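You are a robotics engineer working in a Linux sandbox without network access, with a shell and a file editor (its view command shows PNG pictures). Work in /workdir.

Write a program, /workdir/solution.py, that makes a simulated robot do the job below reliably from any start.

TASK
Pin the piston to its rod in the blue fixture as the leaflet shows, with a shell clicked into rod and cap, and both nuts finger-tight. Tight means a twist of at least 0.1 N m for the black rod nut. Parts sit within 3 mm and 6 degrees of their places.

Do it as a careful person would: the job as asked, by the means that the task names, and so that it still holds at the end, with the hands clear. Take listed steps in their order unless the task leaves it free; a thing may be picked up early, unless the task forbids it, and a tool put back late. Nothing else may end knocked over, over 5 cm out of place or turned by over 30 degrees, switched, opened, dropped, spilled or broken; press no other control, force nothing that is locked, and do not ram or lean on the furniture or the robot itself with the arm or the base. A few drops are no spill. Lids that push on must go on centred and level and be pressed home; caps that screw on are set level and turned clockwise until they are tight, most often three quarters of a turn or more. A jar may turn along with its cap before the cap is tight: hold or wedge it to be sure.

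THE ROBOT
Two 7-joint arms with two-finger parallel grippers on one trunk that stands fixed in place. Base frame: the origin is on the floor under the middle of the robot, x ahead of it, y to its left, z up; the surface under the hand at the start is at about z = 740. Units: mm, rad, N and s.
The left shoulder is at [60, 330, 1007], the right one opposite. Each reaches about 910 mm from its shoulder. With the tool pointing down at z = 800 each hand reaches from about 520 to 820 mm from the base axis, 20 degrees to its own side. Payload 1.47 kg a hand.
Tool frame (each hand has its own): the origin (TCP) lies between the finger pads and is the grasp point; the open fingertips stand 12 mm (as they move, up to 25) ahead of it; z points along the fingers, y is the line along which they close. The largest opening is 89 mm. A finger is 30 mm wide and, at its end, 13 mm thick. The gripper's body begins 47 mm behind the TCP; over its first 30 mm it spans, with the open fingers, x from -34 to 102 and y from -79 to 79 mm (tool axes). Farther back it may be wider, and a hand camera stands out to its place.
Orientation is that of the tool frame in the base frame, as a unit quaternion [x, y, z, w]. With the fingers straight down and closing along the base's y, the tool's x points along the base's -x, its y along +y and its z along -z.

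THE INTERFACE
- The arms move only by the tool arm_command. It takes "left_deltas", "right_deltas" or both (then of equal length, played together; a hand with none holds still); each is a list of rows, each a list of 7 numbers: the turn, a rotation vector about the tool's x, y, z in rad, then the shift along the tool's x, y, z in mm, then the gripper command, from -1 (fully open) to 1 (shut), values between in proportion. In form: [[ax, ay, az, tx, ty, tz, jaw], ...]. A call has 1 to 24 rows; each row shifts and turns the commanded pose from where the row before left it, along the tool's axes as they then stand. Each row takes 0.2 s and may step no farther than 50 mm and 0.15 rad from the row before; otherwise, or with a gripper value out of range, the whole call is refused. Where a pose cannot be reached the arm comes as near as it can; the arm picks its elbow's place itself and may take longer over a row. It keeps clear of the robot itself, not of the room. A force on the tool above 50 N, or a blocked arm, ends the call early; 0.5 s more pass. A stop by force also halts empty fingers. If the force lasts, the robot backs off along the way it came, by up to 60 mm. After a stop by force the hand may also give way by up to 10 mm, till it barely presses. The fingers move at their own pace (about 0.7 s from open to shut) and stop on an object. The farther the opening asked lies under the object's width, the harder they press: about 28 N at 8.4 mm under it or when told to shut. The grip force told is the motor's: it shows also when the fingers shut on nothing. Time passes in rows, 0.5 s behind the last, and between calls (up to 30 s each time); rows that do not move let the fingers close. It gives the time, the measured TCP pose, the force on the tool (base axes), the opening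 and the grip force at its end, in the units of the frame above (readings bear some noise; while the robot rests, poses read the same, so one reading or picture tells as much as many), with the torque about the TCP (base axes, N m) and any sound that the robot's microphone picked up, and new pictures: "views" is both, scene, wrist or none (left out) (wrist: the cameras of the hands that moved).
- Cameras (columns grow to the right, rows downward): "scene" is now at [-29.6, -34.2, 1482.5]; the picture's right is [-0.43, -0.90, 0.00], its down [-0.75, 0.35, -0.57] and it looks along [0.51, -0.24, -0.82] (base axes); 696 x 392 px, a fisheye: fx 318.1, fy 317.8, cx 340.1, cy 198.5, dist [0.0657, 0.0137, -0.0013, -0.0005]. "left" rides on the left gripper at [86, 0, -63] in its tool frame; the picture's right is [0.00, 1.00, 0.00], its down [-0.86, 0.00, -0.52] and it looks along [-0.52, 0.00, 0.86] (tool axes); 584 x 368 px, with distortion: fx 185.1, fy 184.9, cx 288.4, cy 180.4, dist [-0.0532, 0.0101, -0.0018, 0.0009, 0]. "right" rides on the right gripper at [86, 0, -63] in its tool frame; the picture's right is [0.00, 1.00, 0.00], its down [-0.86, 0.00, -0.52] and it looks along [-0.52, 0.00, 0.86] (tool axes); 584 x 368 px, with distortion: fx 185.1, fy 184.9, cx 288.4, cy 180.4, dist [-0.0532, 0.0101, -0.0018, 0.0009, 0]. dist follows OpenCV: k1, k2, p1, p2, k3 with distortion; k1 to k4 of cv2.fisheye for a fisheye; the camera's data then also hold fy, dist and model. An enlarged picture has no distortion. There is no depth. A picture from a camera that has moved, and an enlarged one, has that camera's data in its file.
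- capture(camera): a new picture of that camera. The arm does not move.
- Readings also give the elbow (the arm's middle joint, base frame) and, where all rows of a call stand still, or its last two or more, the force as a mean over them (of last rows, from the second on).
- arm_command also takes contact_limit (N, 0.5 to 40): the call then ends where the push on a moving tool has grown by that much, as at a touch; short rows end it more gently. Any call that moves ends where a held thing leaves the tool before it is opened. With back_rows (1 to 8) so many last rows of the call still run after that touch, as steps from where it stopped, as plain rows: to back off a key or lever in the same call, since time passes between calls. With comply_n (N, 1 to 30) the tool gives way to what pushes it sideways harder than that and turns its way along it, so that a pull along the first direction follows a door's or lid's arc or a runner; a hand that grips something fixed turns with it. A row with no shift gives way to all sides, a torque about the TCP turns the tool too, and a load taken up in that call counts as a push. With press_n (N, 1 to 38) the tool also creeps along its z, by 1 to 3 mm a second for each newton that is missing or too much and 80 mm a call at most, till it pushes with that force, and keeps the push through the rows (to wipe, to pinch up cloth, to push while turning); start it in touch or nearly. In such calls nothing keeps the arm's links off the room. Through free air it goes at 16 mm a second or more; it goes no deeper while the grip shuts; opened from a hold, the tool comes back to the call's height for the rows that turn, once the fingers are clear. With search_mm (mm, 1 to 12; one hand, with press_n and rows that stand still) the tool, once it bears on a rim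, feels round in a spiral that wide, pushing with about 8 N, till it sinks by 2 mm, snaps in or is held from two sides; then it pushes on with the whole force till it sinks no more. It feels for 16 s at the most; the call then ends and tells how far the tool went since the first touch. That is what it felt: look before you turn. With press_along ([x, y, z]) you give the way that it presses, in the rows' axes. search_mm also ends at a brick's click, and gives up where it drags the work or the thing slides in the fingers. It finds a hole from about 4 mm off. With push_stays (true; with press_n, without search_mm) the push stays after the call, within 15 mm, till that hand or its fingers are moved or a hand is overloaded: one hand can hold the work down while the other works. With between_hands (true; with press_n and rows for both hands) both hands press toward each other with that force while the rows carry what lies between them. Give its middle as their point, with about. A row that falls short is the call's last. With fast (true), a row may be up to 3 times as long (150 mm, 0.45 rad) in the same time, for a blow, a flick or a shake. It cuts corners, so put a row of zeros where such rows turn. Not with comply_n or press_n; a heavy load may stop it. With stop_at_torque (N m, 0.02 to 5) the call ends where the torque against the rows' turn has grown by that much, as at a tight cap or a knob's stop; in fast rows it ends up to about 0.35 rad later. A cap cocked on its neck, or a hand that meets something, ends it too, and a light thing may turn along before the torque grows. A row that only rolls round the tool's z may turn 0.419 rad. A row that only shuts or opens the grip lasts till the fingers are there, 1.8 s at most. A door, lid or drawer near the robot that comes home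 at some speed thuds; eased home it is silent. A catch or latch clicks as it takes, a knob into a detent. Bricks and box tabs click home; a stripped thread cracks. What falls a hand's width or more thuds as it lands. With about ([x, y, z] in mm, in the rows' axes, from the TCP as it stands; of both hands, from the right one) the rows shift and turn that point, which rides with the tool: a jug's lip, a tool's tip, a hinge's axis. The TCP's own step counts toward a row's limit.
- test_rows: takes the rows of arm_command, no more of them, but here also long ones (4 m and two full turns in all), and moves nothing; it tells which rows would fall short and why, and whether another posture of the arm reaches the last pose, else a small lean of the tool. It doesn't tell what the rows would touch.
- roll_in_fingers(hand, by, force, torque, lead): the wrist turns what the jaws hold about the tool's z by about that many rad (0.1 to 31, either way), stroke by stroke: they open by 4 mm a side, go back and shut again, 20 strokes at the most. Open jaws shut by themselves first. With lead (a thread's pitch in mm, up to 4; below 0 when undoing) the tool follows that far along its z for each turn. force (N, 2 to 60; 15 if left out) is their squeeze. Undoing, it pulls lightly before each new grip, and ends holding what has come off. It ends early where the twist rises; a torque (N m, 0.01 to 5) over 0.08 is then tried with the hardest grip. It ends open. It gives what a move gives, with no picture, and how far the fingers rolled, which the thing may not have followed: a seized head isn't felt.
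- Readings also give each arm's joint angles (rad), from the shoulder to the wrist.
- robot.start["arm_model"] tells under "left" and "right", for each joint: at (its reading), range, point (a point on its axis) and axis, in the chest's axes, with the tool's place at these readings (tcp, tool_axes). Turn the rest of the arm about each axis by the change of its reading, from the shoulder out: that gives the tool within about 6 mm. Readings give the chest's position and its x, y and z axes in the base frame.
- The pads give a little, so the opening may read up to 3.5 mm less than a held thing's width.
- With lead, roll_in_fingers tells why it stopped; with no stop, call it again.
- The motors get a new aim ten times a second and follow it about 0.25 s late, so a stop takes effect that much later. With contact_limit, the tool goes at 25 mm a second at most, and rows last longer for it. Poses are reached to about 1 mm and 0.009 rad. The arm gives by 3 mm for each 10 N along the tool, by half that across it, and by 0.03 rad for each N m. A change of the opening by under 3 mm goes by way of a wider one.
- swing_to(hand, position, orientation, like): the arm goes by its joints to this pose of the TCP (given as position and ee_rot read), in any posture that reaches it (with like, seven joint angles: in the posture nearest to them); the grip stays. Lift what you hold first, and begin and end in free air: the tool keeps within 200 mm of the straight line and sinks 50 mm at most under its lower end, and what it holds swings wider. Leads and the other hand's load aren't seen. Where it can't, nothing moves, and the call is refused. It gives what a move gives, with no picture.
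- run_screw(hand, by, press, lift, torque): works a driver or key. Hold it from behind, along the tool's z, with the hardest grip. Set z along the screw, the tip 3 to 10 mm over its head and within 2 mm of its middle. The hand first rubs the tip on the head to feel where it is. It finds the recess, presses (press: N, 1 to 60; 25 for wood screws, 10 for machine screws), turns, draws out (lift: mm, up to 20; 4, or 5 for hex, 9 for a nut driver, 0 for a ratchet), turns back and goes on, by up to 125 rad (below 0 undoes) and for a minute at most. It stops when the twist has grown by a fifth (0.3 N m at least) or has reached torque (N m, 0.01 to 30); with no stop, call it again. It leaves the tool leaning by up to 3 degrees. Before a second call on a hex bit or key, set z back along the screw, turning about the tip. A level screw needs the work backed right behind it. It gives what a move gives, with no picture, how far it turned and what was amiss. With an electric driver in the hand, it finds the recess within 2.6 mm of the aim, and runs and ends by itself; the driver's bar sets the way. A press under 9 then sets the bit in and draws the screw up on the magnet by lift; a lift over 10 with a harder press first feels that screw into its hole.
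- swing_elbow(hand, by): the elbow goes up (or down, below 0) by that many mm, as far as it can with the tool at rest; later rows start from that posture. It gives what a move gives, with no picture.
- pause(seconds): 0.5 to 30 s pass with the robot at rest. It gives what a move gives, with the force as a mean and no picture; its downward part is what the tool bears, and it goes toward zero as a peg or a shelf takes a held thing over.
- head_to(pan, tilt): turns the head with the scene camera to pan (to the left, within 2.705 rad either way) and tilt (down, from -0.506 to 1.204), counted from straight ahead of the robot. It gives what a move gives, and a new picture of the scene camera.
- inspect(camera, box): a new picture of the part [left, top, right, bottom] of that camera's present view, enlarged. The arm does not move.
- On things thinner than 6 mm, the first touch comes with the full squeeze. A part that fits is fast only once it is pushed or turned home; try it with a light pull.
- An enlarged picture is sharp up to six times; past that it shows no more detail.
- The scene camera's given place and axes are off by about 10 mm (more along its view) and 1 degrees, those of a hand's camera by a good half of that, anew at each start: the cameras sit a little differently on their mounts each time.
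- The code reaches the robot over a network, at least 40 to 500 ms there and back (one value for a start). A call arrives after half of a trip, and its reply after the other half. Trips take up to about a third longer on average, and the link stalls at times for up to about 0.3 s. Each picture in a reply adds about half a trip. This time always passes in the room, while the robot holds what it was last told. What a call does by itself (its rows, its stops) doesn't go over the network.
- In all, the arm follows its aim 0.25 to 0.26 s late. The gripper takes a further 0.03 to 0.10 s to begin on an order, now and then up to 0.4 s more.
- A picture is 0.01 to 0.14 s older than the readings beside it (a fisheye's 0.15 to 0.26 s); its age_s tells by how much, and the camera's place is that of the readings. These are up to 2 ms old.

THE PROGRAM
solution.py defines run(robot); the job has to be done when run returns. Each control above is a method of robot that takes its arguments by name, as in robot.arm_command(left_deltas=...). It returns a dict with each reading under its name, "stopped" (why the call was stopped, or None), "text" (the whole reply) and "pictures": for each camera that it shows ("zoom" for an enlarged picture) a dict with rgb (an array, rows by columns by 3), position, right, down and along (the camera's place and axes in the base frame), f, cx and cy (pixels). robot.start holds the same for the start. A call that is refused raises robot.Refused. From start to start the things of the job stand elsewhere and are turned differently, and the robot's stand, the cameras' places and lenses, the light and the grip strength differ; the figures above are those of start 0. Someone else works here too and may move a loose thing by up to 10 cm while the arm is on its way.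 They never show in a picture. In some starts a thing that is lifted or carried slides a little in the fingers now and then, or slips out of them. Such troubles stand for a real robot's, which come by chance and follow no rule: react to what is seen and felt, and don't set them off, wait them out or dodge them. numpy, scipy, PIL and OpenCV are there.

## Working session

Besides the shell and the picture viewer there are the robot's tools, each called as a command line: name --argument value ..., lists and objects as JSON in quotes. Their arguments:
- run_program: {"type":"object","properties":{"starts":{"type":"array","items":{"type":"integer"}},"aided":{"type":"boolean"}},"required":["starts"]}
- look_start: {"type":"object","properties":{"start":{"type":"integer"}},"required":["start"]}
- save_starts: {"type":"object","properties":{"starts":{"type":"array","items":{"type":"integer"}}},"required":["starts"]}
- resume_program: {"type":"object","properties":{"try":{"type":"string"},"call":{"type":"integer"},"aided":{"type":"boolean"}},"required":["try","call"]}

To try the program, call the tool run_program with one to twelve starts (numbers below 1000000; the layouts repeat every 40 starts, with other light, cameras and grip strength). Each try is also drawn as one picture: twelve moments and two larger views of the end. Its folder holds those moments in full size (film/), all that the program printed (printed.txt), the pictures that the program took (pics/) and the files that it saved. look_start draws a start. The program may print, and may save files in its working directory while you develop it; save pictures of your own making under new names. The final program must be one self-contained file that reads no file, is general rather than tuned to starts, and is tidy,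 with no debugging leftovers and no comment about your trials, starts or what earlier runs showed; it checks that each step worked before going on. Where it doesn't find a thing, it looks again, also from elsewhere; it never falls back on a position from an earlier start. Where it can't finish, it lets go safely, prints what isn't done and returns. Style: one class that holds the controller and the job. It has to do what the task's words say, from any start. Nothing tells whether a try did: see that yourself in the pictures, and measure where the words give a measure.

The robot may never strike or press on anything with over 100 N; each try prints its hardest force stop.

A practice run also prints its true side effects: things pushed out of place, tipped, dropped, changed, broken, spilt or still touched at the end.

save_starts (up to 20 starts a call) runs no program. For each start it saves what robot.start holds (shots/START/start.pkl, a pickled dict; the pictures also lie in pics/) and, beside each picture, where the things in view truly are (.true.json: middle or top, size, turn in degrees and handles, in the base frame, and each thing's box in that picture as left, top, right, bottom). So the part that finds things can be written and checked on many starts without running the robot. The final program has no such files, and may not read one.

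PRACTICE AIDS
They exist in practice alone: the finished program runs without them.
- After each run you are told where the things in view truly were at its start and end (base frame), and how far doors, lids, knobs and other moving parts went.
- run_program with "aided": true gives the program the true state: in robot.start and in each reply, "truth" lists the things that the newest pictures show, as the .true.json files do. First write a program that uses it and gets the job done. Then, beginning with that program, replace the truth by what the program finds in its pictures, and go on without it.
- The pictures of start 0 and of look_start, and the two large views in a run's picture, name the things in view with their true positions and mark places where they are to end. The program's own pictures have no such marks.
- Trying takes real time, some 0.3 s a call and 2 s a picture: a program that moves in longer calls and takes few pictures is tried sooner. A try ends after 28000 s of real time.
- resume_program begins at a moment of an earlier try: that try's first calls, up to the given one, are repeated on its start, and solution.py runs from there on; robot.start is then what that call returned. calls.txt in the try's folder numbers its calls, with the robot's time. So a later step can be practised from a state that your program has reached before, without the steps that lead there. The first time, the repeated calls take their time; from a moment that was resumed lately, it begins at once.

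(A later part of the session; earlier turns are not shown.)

```bash
cd /workdir && cat src/f_handling.py
```

```text
    # ------------------------------------------------------------ choosing grips

    @staticmethod
    def cramp(ways, gaps, fixed, least):
        """The cost of the hand's nearness to things along each way, at its opening; infinite where it would touch."""
        cost = np.full(len(ways), np.inf)
        table, others = (Record(pose=fixed.pose[some], half=fixed.half[some]) for some in (np.s_[:1], np.s_[1:]))
        for gap in np.unique(gaps):
            hand, left = hand_boxes(gap), np.flatnonzero(gaps == gap)
            left = left[clearance(ways[left], hand, table, far=2).min(1) > least]
            left = left[clearance(ways[left, 0], hand, others, far=2) > least]
            if len(left):
                room = clearance(densify(ways[left], 14), hand, others, far=10).min(1)
                cost[left] = np.where(room > least, 3 * (1 - room / 10) ** 2, np.inf)
        return cost

    def options(self, part, paths, grips, picking=False, ignoring=(), least=1.0):
        """For each path and each grip, the cheapest way of the tool, with its cost and its first joint angles.

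        A path leads the part from free air to where it rests; for picking it is run backward.
        """
        fixed = self.obstacles(without=[part, *ignoring])
        holds = part.kind.symmetry @ np.array([grip.pose for grip in grips])[:, None]
        ways = paths[:, None, None, ::-1] @ holds[:, :, None]
        shape, ways = ways.shape[:3], ways.reshape(-1, *paths.shape[1:])
        ways = np.concatenate([ways[:, :1] @ shift(z=-STANDOFF), ways], 1)
        cost, widths, openings = (np.broadcast_to(column[:, None], shape).flatten() for column in
                                  np.array([(grip.cost, grip.width, grip.opening) for grip in grips]).T)
        cost += self.cramp(ways[:, 1::-1], openings, fixed, least)
        good = np.isfinite(cost)
        cost[good] += self.cramp(ways[good, 1:], widths[good], fixed, least)
        good, joints = np.isfinite(cost), np.zeros((len(ways), 7))
        ways = ways if picking else ways[:, ::-1]
        if good.any():
            effort, joints[good] = best_postures(self.arm, ways[good], fixed, self.joints(), 0.05 * least)
            cost[good] += effort
        best = cost.reshape(shape).argmin(2) + np.arange(0, len(ways), shape[2]).reshape(shape[:2])
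        for way in best[np.isfinite(cost[best]) & (joints[best, 3] > ELBOW_FOLD - 0.03)]:
            if best.size > len(grips) or not len(self.gateways(ways[way, 0], joints[way], 10)[0]):
                cost[way] = np.inf
        return Record(cost=cost[best], ways=ways[best], joints=joints[best])

    def free_spots(self, part, for_long=False):
        """Places on the mat where the part can be laid down with room for the hand, the best first."""
        spots = apply(self.bench, [(x, y, 20) for x in range(-230, 41, 15) for y in range(-140, 181, 15)])
        fixed = gather([(self.obstacles(without=[part]), np.eye(4))] + [(LANE, self.bench)] * for_long)
        room = point_distance(spots, Record(pose=fixed.pose[1:], half=fixed.half[1:])).min(1)
        merit = np.minimum(room, part.kind.size / 2 + 45) - 0.08 * norm(spots - (480, -270, TABLE), axis=1)
        for _ in range(4):
            spot = spots[merit.argmax()]
            merit[norm(spots - spot, axis=1) < 60] = -np.inf
            yield frame((*spot[:2], self.bench[Z, 3]))

    def layings(self, part, spot, rests):
        """Paths that lay the part down at the spot, clear of other things."""
        kind = part.kind
        poses = np.array([spot @ turn(Z, yaw) @ shift(*-apply(rest, kind.middle)[:2]) @ rest
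                          for rest in rests for yaw in headings(kind, rest, 30)])
        poses = poses[clearance(shift(z=12) @ poses, kind.boxes, self.obstacles(without=[part])) > 10]
        return lowering(poses)

    def plan(self, part, paths, grips, ignoring=()):
        """How to pick the part up, and where to lay it down first if that grip is not among those that serve a path."""
        every = part.kind.grips
        picks = self.options(part, lowering(part.pose[None]), every, True, ignoring)
        puts = self.options(part, paths, every, False, ignoring)
        direct = np.where([grips in (None, grip.name) for grip in every], puts.cost.min(0), np.inf)
        if np.isinf(picks.cost).all() or np.isinf(direct).all():
            return None
        total, laying = picks.cost[0] + direct, None
        for spot in self.free_spots(part) if total.min() > 14 else ():
            layings = self.layings(part, spot, part.kind.rests)
            if not len(layings):
                continue
            there, ahead = self.options(part, layings, every).cost, direct
            for _ in range(2):
                onward = there + (there + ahead).min(1, keepdims=True) + 3
                ahead = np.minimum(direct, onward.min(0))
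            totals = picks.cost + onward
            if totals.min() < total.min():
                total, laying = totals.min(0), layings[totals.min(1).argmin()]
            if total.min() < 22:
                break
        best = total.argmin()
        return Record(cost=total[best], grip=every[best], way=picks.ways[0, best], joints=picks.joints[0, best],
                      laying=laying, put=puts.ways[puts.cost[:, best].argmin(), best]) if np.isfinite(total[best]) else None

    def in_the_way(self, part, paths, grips):
        """The loose part that most hinders bringing this one along a path."""
        loose = [other for other in self.loose() if other is not part]
        plan = self.plan(part, paths, grips, loose)
        if not plan or not loose:
            raise RuntimeError(f'no grip was found for the {part.name}')
        poses = np.concatenate([densify(way[None], 15)[0] for way in (plan.way, plan.put)])
        hand = hand_boxes(plan.grip.opening)
        return min(loose, key=lambda other: clearance(poses, hand, gather([(other.kind.boxes, other.pose)])).min())

    # ------------------------------------------------------------ handling parts

    def aim(self, pose):
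        """Where the tool must be for the held part to have this pose."""
        return pose @ inv(self.held.in_hand)

    def load(self):
        """Where the held part is."""
        return self.tool() @ self.held.in_hand

    def locate(self, part, spread, within=8):
        """Brings the pose of a part that is not in the hand up to date."""
        seen = self.measure(part, spread)
        if seen.share < 0.5 or offset(seen.pose, part.pose)[0] > within:
            raise RuntimeError(f'the {part.name} is not where it should be')
        part.pose = seen.pose

    def grasp(self, part, grip):
        """Goes in from the standoff and shuts the fingers on the part."""
        aim = part.pose @ grip.pose
        self.way_out = [aim @ shift(z=-STANDOFF)]
        self.glide(aim @ shift(z=-35))
        if self.feel(aim @ shift(z=-3), 5, step=5) or self.feel(aim, 5):
            if offset(self.tool(), aim)[0] > 3:
                grip.cost += 3
                raise RuntimeError(f'the fingers met something on their way to the {part.name}')
            self.move(shift(z=1) @ self.aimed)
        self.set_gap(0)
        if not -4.5 < self.gap() - grip.width < 3:
            grip.cost += 3
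            self.set_gap(grip.opening)
            raise RuntimeError(f'the fingers missed the {part.name}')
        error = untwist(inv(self.tool()) @ aim) * (1, 0, 1, 0, 1, 0)
        self.held, self.grip, part.in_hand, self.way_out = part, grip, twist(error) @ inv(grip.pose), []

    def pick(self, part, plan):
        """Takes a close look at the part, grips it and lifts it."""
        part.pose = plan.way[1] @ inv(plan.grip.pose)
        self.set_gap(plan.grip.opening)
        self.travel(plan.way[0], plan.joints)
        self.locate(part, ON_TABLE)
        self.grasp(part, plan.grip)
        self.move(shift(z=LIFT) @ self.aimed, step=15)
        self.check_load()

    def check_load(self):
        """Measures how the part lies in the hand; gives how far (mm, degrees) that is from what was thought."""
        part, before = self.held, self.held.in_hand
        seen = self.measure(part, IN_HAND)
        if seen.share < 0.65:
            part.in_hand = self.measure(part, IN_HAND, 40, range(-90, 91, 10), range(-16, 41, 8)).in_hand
            seen = max(seen, self.measure(part, IN_HAND), key=lambda result: result.share)
        part.in_hand = seen.in_hand if seen.share > 0.5 else before
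        if seen.share <= 0.5:
            raise RuntimeError(f'the {part.name} does not show in the hand')
        return offset(before, part.in_hand)

    def carry(self, paths):
        """Carries the held part to the start of the easiest of the paths, and gives that path."""
        part = self.held
        for _ in range(3):
            grip = Record(**{**vars(self.grip), 'pose': inv(part.in_hand), 'cost': 0.0})
            puts = self.options(part, paths, [grip], least=-1)
            best = puts.cost.argmin()
            if np.isinf(puts.cost[best]):
                break
            part.in_hand = inv(puts.ways[best, 0, 0]) @ paths[best, 0]
            self.travel(puts.ways[best, 0, 0], puts.joints[best, 0])
            if max(self.check_load()) < 3:
                self.way_out = [self.aim(pose) for pose in paths[best, -2::-1]]
                return paths[best]
        raise RuntimeError(f'the {part.name} lies badly in the hand')

    def check_grip(self):
        """Makes sure that the held part has not slid so far that it could not be worked with."""
        holds = self.held.kind.symmetry @ self.grip.pose
        distance, angle = min((offset(inv(self.held.in_hand), hold) for hold in holds), key=sum)
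        if distance > 7 or angle > 35:
            raise RuntimeError(f'the {self.held.name} has slid in the fingers')

    def release(self):
        self.held.pose, self.held = self.load(), None
        self.way_out = [self.aimed @ shift(z=-STANDOFF)]
        self.set_gap(self.grip.opening)

    def back_off(self):
        way, self.way_out = self.way_out, []
        if way:
            self.move(*way, step=15)

    def set_down(self, paths):
        part, place = self.held, self.carry(paths)[-1]
        if self.feel(self.aim(shift(z=6) @ place), 5, step=5):
            raise RuntimeError(f'something lies where the {part.name} was to be laid')
        self.feel(self.aim(shift(z=-4) @ place), 2, step=1)
        self.release()
        part.pose = place
        self.back_off()

    def bring(self, part, paths, grips=None, nested=False):
        """Gets the part into the hand with a grip that serves one of the paths, regripping on the table as needed."""
        for _ in range(6):
            if part.pose is None:
                raise RuntimeError(f'the {part.name} is not to be seen')
            plan = self.plan(part, paths, grips)
            if plan:
                self.pick(part, plan)
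                if plan.laying is None:
                    return
                self.set_down(plan.laying[None])
            elif nested:
                break
            else:
                self.clear_away(self.in_the_way(part, paths, grips))
            self.survey()
        raise RuntimeError(f'the {part.name} cannot be gripped as it must be')

    def clear_away(self, part):
        """Lays the part, right side up, where there is room."""
        paths = self.layings(part, next(self.free_spots(part, for_long=True)), part.kind.rests[:1])
        self.bring(part, paths, nested=True)
        self.set_down(paths)

    def set_down_by_touch(self):
        """Lowers a part whose pose in the hand is not known onto a free spot, and lets go where it touches."""
        part, spot = self.held, next(self.free_spots(self.held))
        poses = np.array([shift(z=part.kind.size + 40) @ spot @ hand_axes(azimuth, tilt)
                          for azimuth in range(0, 360, 30) for tilt in (0, 20)])
        ways = np.stack([poses, shift(z=-part.kind.size) @ poses], 1)
        cost, joints = best_postures(self.arm, ways, self.obstacles(), self.joints())
        above = poses[cost.argmin()]
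        self.travel(above, joints[cost.argmin()])
        self.feel(shift(z=-part.kind.size - 12) @ above, 3, step=4)
        self.release()
        part.pose, self.surveyed, self.way_out = None, False, [above]
        self.back_off()

    def recover(self):
        """Frees the hand after a step has gone wrong; what it still holds is laid down."""
        part, self.held = self.held, None
        if part:
            self.set_gap(0)
            if self.gap() > self.grip.width - 4.5:
                self.held = part
            else:
                part.pose, self.surveyed = None, False
        self.back_off()
        if self.held:
            try:
                self.check_load()
                spots = self.free_spots(part)
                self.set_down(np.concatenate([self.layings(part, spot, part.kind.rests) for spot in spots]))
            except RuntimeError:
                if not self.held or self.gap() < self.grip.width - 4.5:
                    raise
                self.back_off()
                self.set_down_by_touch()
```

```bash
cd /workdir && cat src/g_steps.py src/h_whole.py src/z_run.py
```

```text
    # ------------------------------------------------------------ the leaflet's steps

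    def part(self, name, seated=False):
        for part in self.parts:
            if part.name == name and part.seated == seated and part.pose is not None:
                return part
        raise RuntimeError(f'the {name} is not to be seen')

    def fetch(self, part, path, grips=None, host=None):
        """Clears a path of loose things and brings the part to its start."""
        paths = np.array([path])
        for other in self.loose():
            boxes = gather([(other.kind.boxes, other.pose)])
            if other not in (part, host) and clearance(densify(paths, 15), part.kind.boxes, boxes).min() < 8:
                self.clear_away(other)
        self.bring(part, paths, grips)
        self.check_grip()
        self.carry(paths)
        self.check_grip()

    def insert(self, pose, along, mouth, enough):
        """Slides the held part along a direction to within enough of a pose.

        Where it meets the rim at the mouth, so far before that pose, it is tried again a little aside.
        """
        def left():
            return (pose - self.load())[:3, 3] @ along

        for aside in ((0, 0), (1.4, 0), (-1.4, 0), (0, 1.4), (0, -1.4), (1.6, 1.6), (1.6, -1.6), (-1.6, 1.6), (-1.6, -1.6)):
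            target = frame(aside[0] * np.cross(along, pose[:3, Y]) + aside[1] * pose[:3, Y]) @ pose
            self.glide(self.aim(frame(-(mouth + 4) * along) @ target))
            if self.feel(self.aim(target), 5) and enough < left() < mouth - 4:
                self.feel(self.aim(target), 12)
            if left() < enough:
                return
            self.move(frame((left() - mouth - 4) * along) @ self.aimed, step=5)
            self.check_load()
            self.check_grip()
        raise RuntimeError(f'the {self.held.name} does not go in')

    def seat_piston(self):
        piston, seat = self.part('piston'), self.bench @ PISTON_SEAT
        self.fetch(piston, [seat @ shift(-75, 0, 42), seat @ shift(-62, 0, 2), seat @ shift(-1, 0, 1.5)])
        way_out = self.way_out
        self.move(self.aim(seat @ shift(-62, 0, 2)), step=15)
        self.glide(self.aim(seat @ shift(-35, 0, 1.8)))
        for _ in range(3):
            self.feel(self.aim(seat @ shift(-5, 0, 1.8)), 12, step=4)
            self.feel(shift(z=-5) @ self.aimed, 3, step=1)
            self.feel(shift(x=12) @ self.aimed, 8, step=1)
            if offset(self.load(), seat)[0] > 4:
                break
            self.release()
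            self.back_off()
            self.locate(piston, (2, 2, 0.5, 0.3, 0.3, 3))
            distance, angle = offset(piston.pose, seat)
            if distance < 1.5 and angle < 2:
                piston.seated = True
                return
            self.grasp(piston, self.grip)
            self.way_out = way_out
            self.feel(self.aim(seat @ shift(-10, 0, 1.8)), 12, step=2)
        raise RuntimeError('the piston does not come to its stop')

    def seat_rod(self):
        rod, seat = self.part('rod'), self.bench @ ROD_SEAT
        self.fetch(rod, [seat @ shift(-50, 0, 52), seat @ shift(0, 0, 45), seat])
        self.move(self.aim(seat @ shift(0, 0, 45)), step=15)
        x, y, _ = apply(inv(seat), self.part('piston', True).pose[:3, 3])
        for aside in (0, 1.3, -1.3, 2.6, -2.6):
            lean = turn(Y, -np.degrees((x + aside) / ROD_LENGTH))
            self.glide(self.aim(seat @ shift(0, y / 2, 32) @ lean))
            if not self.feel(self.aim(seat @ shift(0, y / 2, 14) @ lean), 4):
                break
        self.feel(self.aim(seat @ shift(0, y / 2, -4) @ lean), 6)
        if offset(self.load(), seat)[0] > 6:
            raise RuntimeError('the rod does not go down between the bosses')
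        self.release()
        self.back_off()
        rod.pose = seat
        self.locate(rod, (1, 1.5, 1.5, 0.7, 0.7, 1), within=3)
        rod.seated = True

    def seat_pin(self):
        pin, seat = self.part('pin'), self.part('piston', True).pose @ inv(PISTON_SEAT) @ PIN_SEAT
        seat = frame(seat[:3, 3], self.bench[:3, :3])
        self.fetch(pin, [seat @ shift(-87, 0, 20), seat @ shift(-72), seat @ shift(-25)], 'end')
        self.move(self.aim(seat @ shift(-72)), step=15)
        self.insert(seat @ shift(-24), seat[:3, X], mouth=34, enough=5)
        self.release()
        self.back_off()
        self.locate(pin, (3, 1, 1, 1, 1, 1))
        pin.seated = True

    def push_pin(self):
        pin, pushes = self.part('pin', True), pin_pushes()
        seat = self.part('piston', True).pose @ inv(PISTON_SEAT) @ PIN_SEAT
        self.set_gap(0)
        ways = self.options(pin, np.array([[pin.pose @ shift(-12), seat @ shift(-6.5)]]), pushes)
        best = ways.cost.argmin()
        if np.isinf(ways.cost[0, best]):
            raise RuntimeError('the fingertips cannot get at the pin')
        start, end, _ = ways.ways[0, best]
        self.travel(start, ways.joints[0, best])
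        self.way_out = [start, start @ shift(z=-STANDOFF)]
        self.glide(start)
        self.feel(shift(x=13) @ end, 15)
        pushed = self.tool() @ inv(pushes[best].pose)
        self.back_off()
        if apply(inv(seat), pushed[:3, 3])[X] < -4.5:
            raise RuntimeError('the pin does not go home')
        pin.pose = seat

    def click_shell(self, host, spread):
        """Sets a shell into the hollow of the rod or the cap and presses it home with the shut fingertips."""
        shell = self.part('shell')
        self.fetch(shell, [host.pose @ shift(z=70), host.pose @ shift(z=6.5)], 'edges', host)
        self.locate(host, spread)
        self.glide(self.aim(host.pose @ shift(z=15)))
        self.snapped = False
        self.feel(self.aim(host.pose), 3, step=1)
        if offset(self.load(), host.pose)[0] > 12:
            raise RuntimeError(f'the shell does not go into the {host.name}')
        above = self.aim(host.pose @ shift(z=26))
        self.release()
        self.move(above, step=10)
        self.set_gap(0)
        self.feel(above @ shift(z=24), 4)
        self.press((0, 0, -1), 25, 3)
        self.back_off()
        shell.pose = host.pose
        self.locate(shell, (1, 1, 1, 5, 1, 1), within=3)
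        if not self.snapped:
            raise RuntimeError(f'the shell has not clicked into the {host.name}')
        shell.seated = True
        return shell

    def line_rod(self):
        self.click_shell(self.part('rod', True), (0.7, 0.7, 0.5, 0.3, 0.3, 0.5))

    def line_cap(self):
        cap, shell = self.part('cap'), self.part('shell')
        edges = [grip for grip in shell.kind.grips if grip.name == 'edges']
        if cap.pose[Z, Z] < 0.9 or self.options(shell, lowering(shift(z=6.5) @ cap.pose[None]), edges).cost.min() > 12:
            self.clear_away(cap)
            self.survey()
        self.parts.remove(self.click_shell(cap, ON_TABLE))
        cap.kind = cap_kind(lined=True)

    def seat_cap(self):
        cap, rod = self.part('cap'), self.part('rod', True)
        self.fetch(cap, [shift(z=60) @ rod.pose @ OVERTURNED, rod.pose @ OVERTURNED])
        self.locate(rod, (0.7, 0.7, 0.5, 0.3, 0.3, 0.5))
        seat = rod.pose @ OVERTURNED
        self.insert(shift(z=-4) @ seat, -rod.pose[:3, Z], mouth=STUD_LENGTH + 4, enough=6.5)
        self.release()
        self.back_off()
        cap.pose = seat
        self.locate(cap, (1, 1, 1, 1, 1, 1), within=3)
        cap.seated = True

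    def screw_nut(self, side):
        nut, rod = self.part('nut'), self.part('rod', True)
        tip = rod.pose @ shift(0, side * STUD_SPREAD, STUD_LENGTH)
        self.fetch(nut, [tip @ shift(z=25), tip @ shift(z=CAP_HEIGHT - STUD_LENGTH)], 'flats')
        self.locate(rod, (0.7, 0.7, 0.3, 0.3, 0.3, 0.5))
        tip = rod.pose @ shift(0, side * STUD_SPREAD, STUD_LENGTH)
        self.glide(self.aim(tip @ shift(z=3)))
        self.feel(self.aim(tip @ shift(z=-8)), 3, step=1)
        self.held = None
        for _ in range(5):
            self.act('roll_in_fingers', hand='right', by=25, lead=1.25, torque=0.2)
            if 'twist' in self.reply['text']:
                break
        self.held = nut
        self.release()
        self.back_off()
        nut.seated = True
        self.measure(nut, (1, 1, 3, 1, 1, 20))

    # ------------------------------------------------------------ the whole job

    def get_ready(self):
        self.find_bench()
        self.park_left_arm()
        self.calibrate()

    def attempt(self, step):
        """Tries a step until it works, freeing the hand and looking round again after each mishap."""
        for _ in range(TRIES):
            try:
                if step != self.get_ready:
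                    self.recover()
                    self.survey()
                step()
                return True
            except (RuntimeError, self.robot.Refused) as trouble:
                print(f'Trouble: {trouble}.')
        return False

    def stand_clear(self):
        """Lets go of what is still held and lifts the hand well away from the work."""
        for _ in range(3):
            try:
                self.recover()
                self.overlook(*LOOKOUTS[0])
                return
            except (RuntimeError, self.robot.Refused) as trouble:
                print(f'Trouble: {trouble}.')
        self.held = None
        self.set_gap(WIDEST)

    def work(self):
        steps = {'finding the fixture': self.get_ready, 'seating the piston': self.seat_piston,
                 'hanging the rod': self.seat_rod, 'setting the pin in': self.seat_pin,
                 'pushing the pin home': self.push_pin, "clicking in the rod's shell": self.line_rod,
                 "clicking in the cap's shell": self.line_cap, 'fitting the cap': self.seat_cap,
                 'tightening the left nut': lambda: self.screw_nut(1),
                 'tightening the right nut': lambda: self.screw_nut(-1)}
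        left = list(steps)
        while left and self.attempt(steps[left[0]]):
            left.pop(0)
        if self.bench is not None:
            self.stand_clear()
        print(f"Not done: {', '.join(left)}." if left else 'The job is done.')


def run(robot):
    PistonJob(robot).work()
```

```bash
cd /workdir && cat src/e_job.py
```

```text
# ---------------------------------------------------------------- the job

PARKED = shift(380, 380, 1100)
ROBOT_ITSELF = blocks([block(-90, 40, -50, 50, 700, 1600), block(-100, 500, 250, 480, 1050, 1450),
                       block(-50, 150, 240, 420, 700, 1300), block(-100, 160, -500, 500, 600, 740)])
LITTER = blocks([block(-290, 125, -227, 320, 0, 40)])
LANE = blocks([block(-200, 0, -45, 45, 0, 40)])
STANDOFF, LIFT, TRIES = 65, 40, 10
LOOKOUTS = (-190, 30), (-150, -110), (-150, 150), (-250, 0)
ON_TABLE, IN_HAND, SLID = (4, 4, 0.3, 0.2, 0.2, 5), (0.4, 0.3, 0.4, 0.4, 0.6, 0.4), (2, 0.3, 2, 0.4, 4, 0.4)
WAYS_UP = [(turn(Z, azimuth) @ turn(Y, tilt))[:3, Z] for azimuth, tilt in
           ((0, 0), (180, 37), (90, 37), (-90, 37), (-45, 45), (135, 20), (-135, 20), (90, 9), (180, 90))]


def rows_along(corners, step, jaw):
    poses = densify(np.array([corners]), step, 0.13)[0]
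    return [[*np.roll(untwist(inv(a) @ b), 3).tolist(), jaw] for a, b in zip(poses, poses[1:])]


def lowering(poses):
    """Paths that lower a part to these poses."""
    return np.stack([shift(z=LIFT) @ poses, poses], 1)


class PistonJob:
    """Drives the right arm through the leaflet's steps. Whatever goes wrong in a step raises RuntimeError."""

    def __init__(self, robot):
        self.robot, self.reply = robot, robot.start
        self.arm = make_arm(robot.start)
        self.lens = robot.start['pictures']['right']
        self.correction = np.eye(4)     # from the camera's given pose to its true one
        self.biases = []                # from the tool's reading to its pose in each picture
        self.aimed = self.tool()        # where the tool comes to rest under the present command
        self.jaw = -1.0
        self.way_out = []               # poses by which the hand leaves the work that it is at
        self.bench = None               # pose of the fixture
        self.surveyed = False           # whether all that lies on the table is known
        self.held = self.grip = None
        self.snapped = False
        self.random = np.random.default_rng(0)
        kinds = dict(piston=piston_kind(), rod=rod_kind(), pin=pin_kind(), cap=cap_kind(), shell=shell_kind(),
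                     nut=nut_kind())
        self.parts = [Record(number=number, name=name, kind=kinds[name], pose=None, in_hand=None, seated=False)
                      for number, name in enumerate(('piston', 'rod', 'cap', 'pin', 'shell', 'shell', 'nut', 'nut'))]

    # ------------------------------------------------------------ controller

    def call(self, control, **arguments):
        reply = getattr(self.robot, control)(**arguments)
        self.reply = {**self.reply, **reply}
        self.snapped |= 'snap' in reply['text']
        return reply

    def act(self, control, **arguments):
        """Moves the robot and watches the load; tells why the move was stopped, if it was."""
        reply = self.call(control, **arguments)
        self.aimed = self.tool()
        if self.held and (self.gap() < self.grip.width - 5 or 'left the tool' in reply['text']
                          or 'thud' in reply['text']):
            raise RuntimeError(f'the {self.held.name} has slipped')
        return reply['stopped']

    def reading(self, hand='right'):
        return frame(self.reply[f'{hand}_position'], Rotation.from_quat(self.reply[f'{hand}_ee_rot']).as_matrix())

    def bias(self):
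        return np.median(self.biases or [np.zeros(6)], 0)

    def tool(self):
        return compound(self.bias(), self.reading())

    def joints(self):
        return np.array(self.reply['right_joint angles'])

    def gap(self):
        return float(np.clip(self.reply['right_finger_gap'], 0, WIDEST))

    def send(self, rows, hand='right', **options):
        for first in range(0, len(rows), 24):
            stopped = self.act('arm_command', **{f'{hand}_deltas': rows[first:first + 24]}, **options)
            if stopped:
                return stopped
        return None

    def go(self, corners, step, **options):
        """Goes straight from corner to corner. After slow moves the reading's scatter is averaged out."""
        stopped = self.send(rows_along([self.aimed, *corners], step, self.jaw), **options)
        error = untwist(inv(corners[-1]) @ self.tool())
        if not stopped and step < 6 and norm(error[:3]) < 1.6:
            self.aimed = corners[-1] @ twist(0.4 * error)
        return stopped

    def move(self, *corners, step=40):
        """Goes through the corners and makes sure of arriving."""
        for _ in range(2):
            stopped = self.go(corners, step)
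            distance, angle = offset(self.tool(), corners[-1])
            if stopped or distance > 25:
                raise RuntimeError(f'a move ended {distance:.0f} mm short ({stopped})')
            if distance < 5 and angle < 2:
                return
            corners = corners[-1:]
        raise RuntimeError('the arm does not reach its aim')

    def glide(self, target):
        """Goes straight to a target, the last bit in short legs that take out the arm's lag."""
        way = densify(np.array([[self.aimed, target]]), 1)[0]
        for short, step in ((7, 12), (3.5, 4), (0, 4)):
            if short == 0 or len(way) > short + 2:
                self.move(way[-1 - int(short)], step=step)

    def feel(self, target, limit, step=1.5):
        """Goes gently toward the target; tells whether a touch ended the move."""
        return bool(self.go([target], step, contact_limit=limit))

    def press(self, direction, force, seconds, **options):
        along = (np.array(direction, float) @ self.tool()[:3, :3]).tolist()
        self.send([[0, 0, 0, 0, 0, 0, self.jaw]] * round(5 * seconds), press_n=force, press_along=along, **options)

    def set_gap(self, gap):
        self.jaw, aimed = float(np.clip(1 - 2 * gap / WIDEST, -1, 1)), self.aimed
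        self.send([[0, 0, 0, 0, 0, 0, self.jaw]])
        if offset(aimed, self.aimed)[0] < 1.6:
            self.aimed = aimed

    def swing(self, joints, target=None, halvings=2):
        """Goes by the joints to a posture, in halves where the robot refuses the whole."""
        pose = forward(self.arm, joints[None])[0][0] if target is None else compound(-self.bias(), target)
        try:
            stopped = self.act('swing_to', hand='right', position=pose[:3, 3].tolist(), like=joints.tolist(),
                               orientation=Rotation.from_matrix(pose[:3, :3]).as_quat().tolist())
        except self.robot.Refused:
            if not halvings:
                raise
            self.swing((self.joints() + joints) / 2, None, halvings - 1)
            self.swing(joints, target, halvings - 1)
        else:
            if stopped:
                raise RuntimeError(f'a swing was stopped ({stopped})')

    # ------------------------------------------------------------ finding a way

    def furniture(self):
        return [(SURROUNDINGS, self.bench), (FIXTURE.boxes, self.bench), (PIN_HOLDER.boxes, self.bench @ HOLDER),
                (ROBOT_ITSELF, np.eye(4))]

    def obstacles(self, without=(), aloft=False):
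        """All that the hand must keep clear of; aloft, or before a survey, that is all low on the table."""
        parts = [(part.kind.boxes, part.pose) for part in self.parts
                 if part.pose is not None and part is not self.held and part not in without]
        return gather(self.furniture() + parts + [(LITTER, self.bench)] * (aloft or not self.surveyed))

    def hand_and_load(self):
        load = [(self.held.kind.boxes, self.held.in_hand)] if self.held else []
        return gather([(hand_boxes(round(self.gap())), np.eye(4)), *load])

    def in_free_air(self, poses, margin):
        """Whether the hand and its load are clear of everything, and the load is over the table's free part."""
        free = clearance(poses, self.hand_and_load(), self.obstacles(aloft=True), far=margin + 1) > margin
        x, y, _ = np.moveaxis(apply(inv(self.bench), poses[..., :3, 3]), -1, 0)
        return free & (x > MAT[0] + 15) & (y < MAT[3] + 15) if self.held else free

    def gateways(self, pose, joints, margin):
        """Places in free air to which straight ways lead from a pose, with their joint angles and distances."""
        lengths, fixed = np.arange(0, 241, 10), self.obstacles()
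        ways = np.array([[frame(length * direction) @ pose for length in lengths]
                         for direction in (-pose[:3, Z], *WAYS_UP)])
        track, kept = follow(self.arm, np.tile(joints, (len(ways), 1)), ways)
        margins, room = ease(self.arm, track, fixed), clearance(ways, self.hand_and_load(), fixed, far=6)
        kept &= (margins > np.minimum(margins[..., :1], 0) - 0.1).all(0) & (room > room[:, :1] - 2)
        free = np.logical_and.accumulate(kept, 1) & (margins.min(0) > 0) & self.in_free_air(ways, margin + 4)
        free &= np.cumsum(free, 1) % 5 == 1
        free[1:, 0] = False
        return ways[free], track[free], lengths[free.nonzero()[1]]

    def passable(self, tracks, margin, by_rows=False):
        """Which of these dense tracks of joint angles the arm can run through with its load."""
        good = ease(self.arm, tracks, self.obstacles())[:4 if by_rows else 3].min((0, 2)) > 0
        for some in (np.s_[3::6], np.s_[:]):
            if good.any():
                tools = forward(self.arm, tracks[good, some].reshape(-1, 7))[0]
                good[good] = self.in_free_air(tools, margin).reshape(good.sum(), -1).all(1)
        return good

    def swingable(self, starts, ends, margin):
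        return self.passable(np.linspace(starts, ends, 36, axis=1), margin)

    def detour(self, start, end, margin):
        """Postures, one or two, by way of which the arm can swing from start to end; None if none are found."""
        first, last = forward(self.arm, np.array([start, end]))[0][:, :3, 3]
        for spread in (0.15, 0.4, 0.8):
            shares = self.random.uniform(0.2, 0.8, (120, 1))
            vias = start + shares * (end - start) + self.random.normal(0, spread, (120, 7))
            aims = forward(self.arm, vias)[0]
            aims[:, :3, 3] = first + shares * (last - first) + self.random.normal((0, 0, 40), 70, (120, 3))
            vias = pursue(self.arm, vias, aims, 4)[0]
            vias = vias[ease(self.arm, vias, self.obstacles()).min(0) > 0.3]
            if not len(vias):
                continue
            near, far = (vias[self.swingable(joints + 0 * vias, vias, margin)] for joints in (start, end))
            if len(near) and len(far):
                between = norm(near[:, None] - far, axis=2)
                length = norm(near - start, axis=1)[:, None] + between + 0.5 * (between > 0) + norm(far - end, axis=1)
                i, j = np.unravel_index(np.argsort(length, axis=None)[:60], length.shape)
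                for k in np.flatnonzero(self.swingable(near[i], far[j], margin)):
                    return [near[i[k]], far[j[k]]] if between[i[k], j[k]] else [near[i[k]]]
        return None

    def route(self, target, joints, margin, direct):
        """A way to the target: the gateways out and in, and the postures between them unless rows lead across."""
        outs, starts, away = self.gateways(self.tool(), self.joints(), margin)
        ins, ends, back = self.gateways(target, joints, margin)
        length = away[:, None] + 0.5 * norm(outs[:, None, :3, 3] - ins[:, :3, 3], axis=2) + back
        pairs = np.array(np.unravel_index(np.argsort(length, axis=None), length.shape))
        for first in range(0, min(length.size, 160) if direct else 0, 20):
            i, j = pairs[:, first:first + 20]
            tracks, kept = follow(self.arm, starts[i], densify(np.stack([outs[i], ins[j]], 1), 15, 0.08))
            straight = kept.all(1) & (abs(tracks[:, -1] - ends[j]).max(1) < 0.2)
            if straight.any():
                for k in np.flatnonzero(straight)[self.passable(tracks[straight], margin, by_rows=True)]:
                    return outs[i[k]], ins[j[k]], []
            for k in np.flatnonzero(self.swingable(starts[i], ends[j], margin)):
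                return outs[i[k]], ins[j[k]], [starts[i[k]], ends[j[k]]]
        for i, j in pairs.T[:length.size // 2 + 1:length.size // 10 + 1]:
            vias = self.detour(starts[i], ends[j], margin)
            if vias:
                return outs[i], ins[j], [starts[i], *vias, ends[j]]
        return None

    def travel(self, target, joints):
        """Brings the hand through free air to the target, arriving in the given posture."""
        step, direct = 25 if self.held else 40, True
        for margin in (14, 14, 10, 10, 6):
            found = self.route(target, joints, margin, direct)
            if not found:
                continue
            out, gateway, postures = found
            if not postures:
                self.move(out, gateway, target, step=step)
                return
            if offset(self.tool(), out)[0] > 4:
                self.move(out, step=step)
            stops = np.concatenate([swing_pieces(self.arm, a, b) for a, b in zip(postures, postures[1:])])
            try:
                for stop in stops[:-1]:
                    self.swing(stop)
                self.swing(stops[-1], gateway)
            except self.robot.Refused:
                direct = False
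                continue
            if offset(self.tool(), target)[0] > 4:
                self.move(target, step=step)
            return
        raise RuntimeError('no clear way leads there')

    # ------------------------------------------------------------ looking

    def take(self, reply, camera):
        view = make_view(reply['pictures'][camera], self.correction, self.gap())
        reading, before = self.reading(), self.bias()
        self.biases.append(untwist(frame(view.tool[:3, 3] - reading[:3, 3], view.tool[:3, :3] @ reading[:3, :3].T)))
        self.aimed = compound(self.bias() - before, self.aimed)
        return view

    def look(self, points, margin=8):
        """An enlarged picture that holds the points, with so many mm around them."""
        lens = self.lens
        wide = Record(camera=self.tool() @ CAMERA @ self.correction, f=lens['f'], centre=(lens['cx'], lens['cy']),
                      bend=lens['dist'])
        pixels, size = project(wide, points), np.array(lens['rgb'].shape[1::-1])
        half = np.maximum(np.ptp(pixels, axis=0) / 2 + margin * magnification(wide, np.mean(points, 0)), size / 14)
        half = np.minimum(half, size / 2 - 1)
        middle = np.clip((pixels.min(0) + pixels.max(0)) / 2, half, size - 1 - half)
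        box = np.r_[middle - half, middle + half].round().astype(int).tolist()
        return self.take(self.call('inspect', camera='right', box=box), 'zoom')

    def face(self, point, stances):
        """Points the camera at a place from the first easy one of the (azimuth, tilt, distance) stances."""
        poses = np.array([frame(point, (hand_axes(azimuth, tilt) @ CAMERA)[:3, :3]) @ shift(z=-distance) @ inv(CAMERA)
                          for azimuth, tilt, distance in stances])
        fixed = self.obstacles()
        cost, joints = best_postures(self.arm, poses[:, None], fixed, self.joints())
        cost += 0.3 * np.arange(len(poses))
        cost[clearance(poses, self.hand_and_load(), fixed) < 19] = np.inf
        if np.isfinite(cost.min()):
            self.travel(poses[cost.argmin()], joints[cost.argmin()])
        return np.isfinite(cost.min())

    def screens(self, view, without=()):
        """What may hide a part in this view."""
        things = [(finger_shapes(view.gap).whole, view.tool), (FIXTURE.shape, self.bench),
                  (PIN_HOLDER.shape, self.bench @ HOLDER)]
        for part in self.parts:
            pose = view.tool @ part.in_hand if part is self.held else part.pose
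            if pose is not None and part not in without:
                things.append((part.kind.shape, pose))
        return things

    # ------------------------------------------------------------ getting ready

    def park_left_arm(self):
        start = self.reading('left')
        for _ in range(2):
            self.send(rows_along([self.reading('left'), frame(PARKED[:3, 3], start[:3, :3])], 45, -1.0), hand='left')
            if self.reading('left')[Y, 3] > PARKED[Y, 3] - 30:
                return
        raise RuntimeError('the left arm does not get out of the way')

    def find_bench(self):
        view = make_view(self.lens, self.correction, WIDEST)
        for x, y in ((0, 0), (60, 60), (-60, 60), (0, 60)):
            if x or y:
                self.move(shift(x, y) @ self.tool())
                view = self.take(self.call('capture', camera='right'), 'right')
            self.bench = find_mat(view)
            if self.bench is not None:
                return
        raise RuntimeError('the mat with the fixture is not to be seen')

    def sight_fixture(self):
        """Fits the fixture, wherever the camera's error puts it in the picture."""
        view = self.look(apply(self.bench, FIXTURE.shape.points), margin=22)
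        screens = [(finger_shapes(view.gap).whole, view.tool)]
        pose, _ = slide(view, FIXTURE.shape, self.bench, 35, screens)
        result = fit([view], FIXTURE.shape, pose, (15, 15, 15, 2, 2, 2), lambda _: screens, basis=pose,
                     reaches=(5, 3.5, 2.5, 1.6, 1, 0.7))
        return view, result

    def sight_fingers(self):
        shapes = finger_shapes(round(self.gap(), 1))
        view = self.look(apply(self.tool(), shapes.plates.points), margin=4)
        pose = view.camera @ inv(CAMERA @ self.correction)
        pose, _ = slide(view, shapes.plates, pose, 4, [(shapes.links, pose)])
        return view, fit([view], shapes.plates, pose, (3, 3, 3, 0.3, 0.3, 0.3), lambda _: [(shapes.links, pose)],
                         basis=pose, reaches=(1.2, 0.8, 0.5, 0.4))

    def calibrate(self):
        """Finds the fixture and the camera's true place on the hand."""
        sightings, fingers, misfit = [], [], np.inf
        for azimuth, tilt in ((0, 45), (-60, 45), (-90, 15), (60, 15), (0, 5), (-30, 25), (30, 35), (-60, 0)):
            stances = [(azimuth * share, tilt + more, distance) for share in (1, 0.7) for more in (0, -10, 10)
                       for distance in (260, 310)]
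            if not self.face(apply(self.bench, (0, 0, 70)), stances):
                continue
            view, result = self.sight_fixture()
            if result.share > 0.5:
                sightings.append((view, result))
                self.correction, self.bench, misfit = solve_camera(sightings, fingers, self.bench)
            if len(sightings) >= 5 and misfit < 2:
                break
        else:
            raise RuntimeError('the fixture cannot be measured')
        for y in (40, 110, -30):
            self.face(apply(self.bench, (-110, y, 0)), [(0, 25, 230), (0, 10, 230), (-40, 20, 230)])
            for gap in (WIDEST, 30):
                self.set_gap(gap)
                view, result = self.sight_fingers()
                if result.share > 0.5:
                    fingers.append((view, result))
            self.set_gap(WIDEST)
            if fingers:
                break
        self.correction, self.bench, _ = solve_camera(sightings, fingers, self.bench)

    # ------------------------------------------------------------ finding the parts

    def find_parts(self, view, wanted):
        """Checks that the wanted parts lie where they were, and searches the view for those that do not."""
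        maps, screens = colour_maps(view, self.bench), self.screens(view, without=wanted)
        holder = screens.pop(2)
        for shape, pose in screens:
            blank_out(maps, view, shape, pose)
        fixed, level = gather(self.furniture()), self.bench[Z, 3]

        def accept(part, results):
            best = max(results, key=lambda result: result.merit, default=None)
            part.pose = settled(part.kind, best.pose, level) if best and best.merit > 0.35 and best.share > 0.6 else None
            if part.pose is not None:
                screens.append((part.kind.shape, part.pose))
                blank_out(maps, view, *screens[-1])

        screens.append(holder)
        for part in wanted:
            last = self.bench @ HOLDER @ shift(z=27.5) if part.pose is None and part.name == 'pin' else part.pose
            accept(part, [] if last is None else [judge(view, part.kind, last, maps, screens)])
        blank_out(maps, view, *holder)
        for part in wanted:
            if part.pose is None:
                results = []
                for pose, unusual in candidates(view, part.kind, maps, screens, level):
                    if clearance(shift(z=4) @ pose, part.kind.boxes, fixed) > -5:
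                        results.append(judge(view, part.kind, pose, maps, screens))
                        results[-1].merit *= 0.75 if unusual else 1
                accept(part, results)

    def overlook(self, x, y):
        stances = [(0, tilt, distance) for distance in (450, 410, 370) for tilt in (15, 5)]
        return self.face(apply(self.bench, (x, y, 0)), stances)

    def survey(self):
        """Brings the places of the loose parts up to date, looking from elsewhere while one is missing."""
        wanted = self.loose(seen=False)
        for lookout in LOOKOUTS:
            if wanted and self.overlook(*lookout):
                self.set_gap(WIDEST)
                views = [self.look(apply(self.bench, [(a, b, 0) for a in xs for b in ys]), margin=0)
                         for xs in ((-290, -60), (-110, 125)) for ys in ((-215, 80), (20, 320))]
                self.find_parts(join_views(views), wanted)
                wanted = [part for part in wanted if part.pose is None]
        self.surveyed = True

    def loose(self, seen=True):
        return [part for part in self.parts if not part.seated and (part.pose is not None or not seen)]

    def measure(self, part, spread, reach=6, angles=(0, -4, 4, -9, 9), depths=(0,)):
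        """Fits a part from close by; spread tells how far it may be from where it is thought to be.

        Failing that it is sought within reach: a held part also turned by the angles and moved off by the depths.
        """
        held, shape = part is self.held, part.kind.shape
        view = self.look(apply(self.load() if held else part.pose, shape.points), margin=reach + 2)
        screens, plane = self.screens(view, without=[part]), None if held else np.eye(3)[Z]
        poses = [view.tool @ frame(depth * CAMERA[:3, Z]) @ turn(Y, angle) @ part.in_hand
                 for depth in depths for angle in angles] if held else [part.pose]
        slid = sorted((slide(view, shape, pose, reach, screens, plane) for pose in poses), key=lambda found: -found[1])
        starts = [(view.tool @ part.in_hand if held else part.pose, spread)]
        starts += [(pose, SLID if held else spread) for pose, _ in slid[:6]]
        results = [fit([view], shape, *start, lambda _: screens, view.tool if held else None,
                       reaches=(2.5, 1.6, 1, 0.6, 0.4)) for start in starts]
        result = max(results, key=lambda result: result.share + 0.06 * (result is results[0]))
        result.in_hand = inv(view.tool) @ result.pose
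        return result
```

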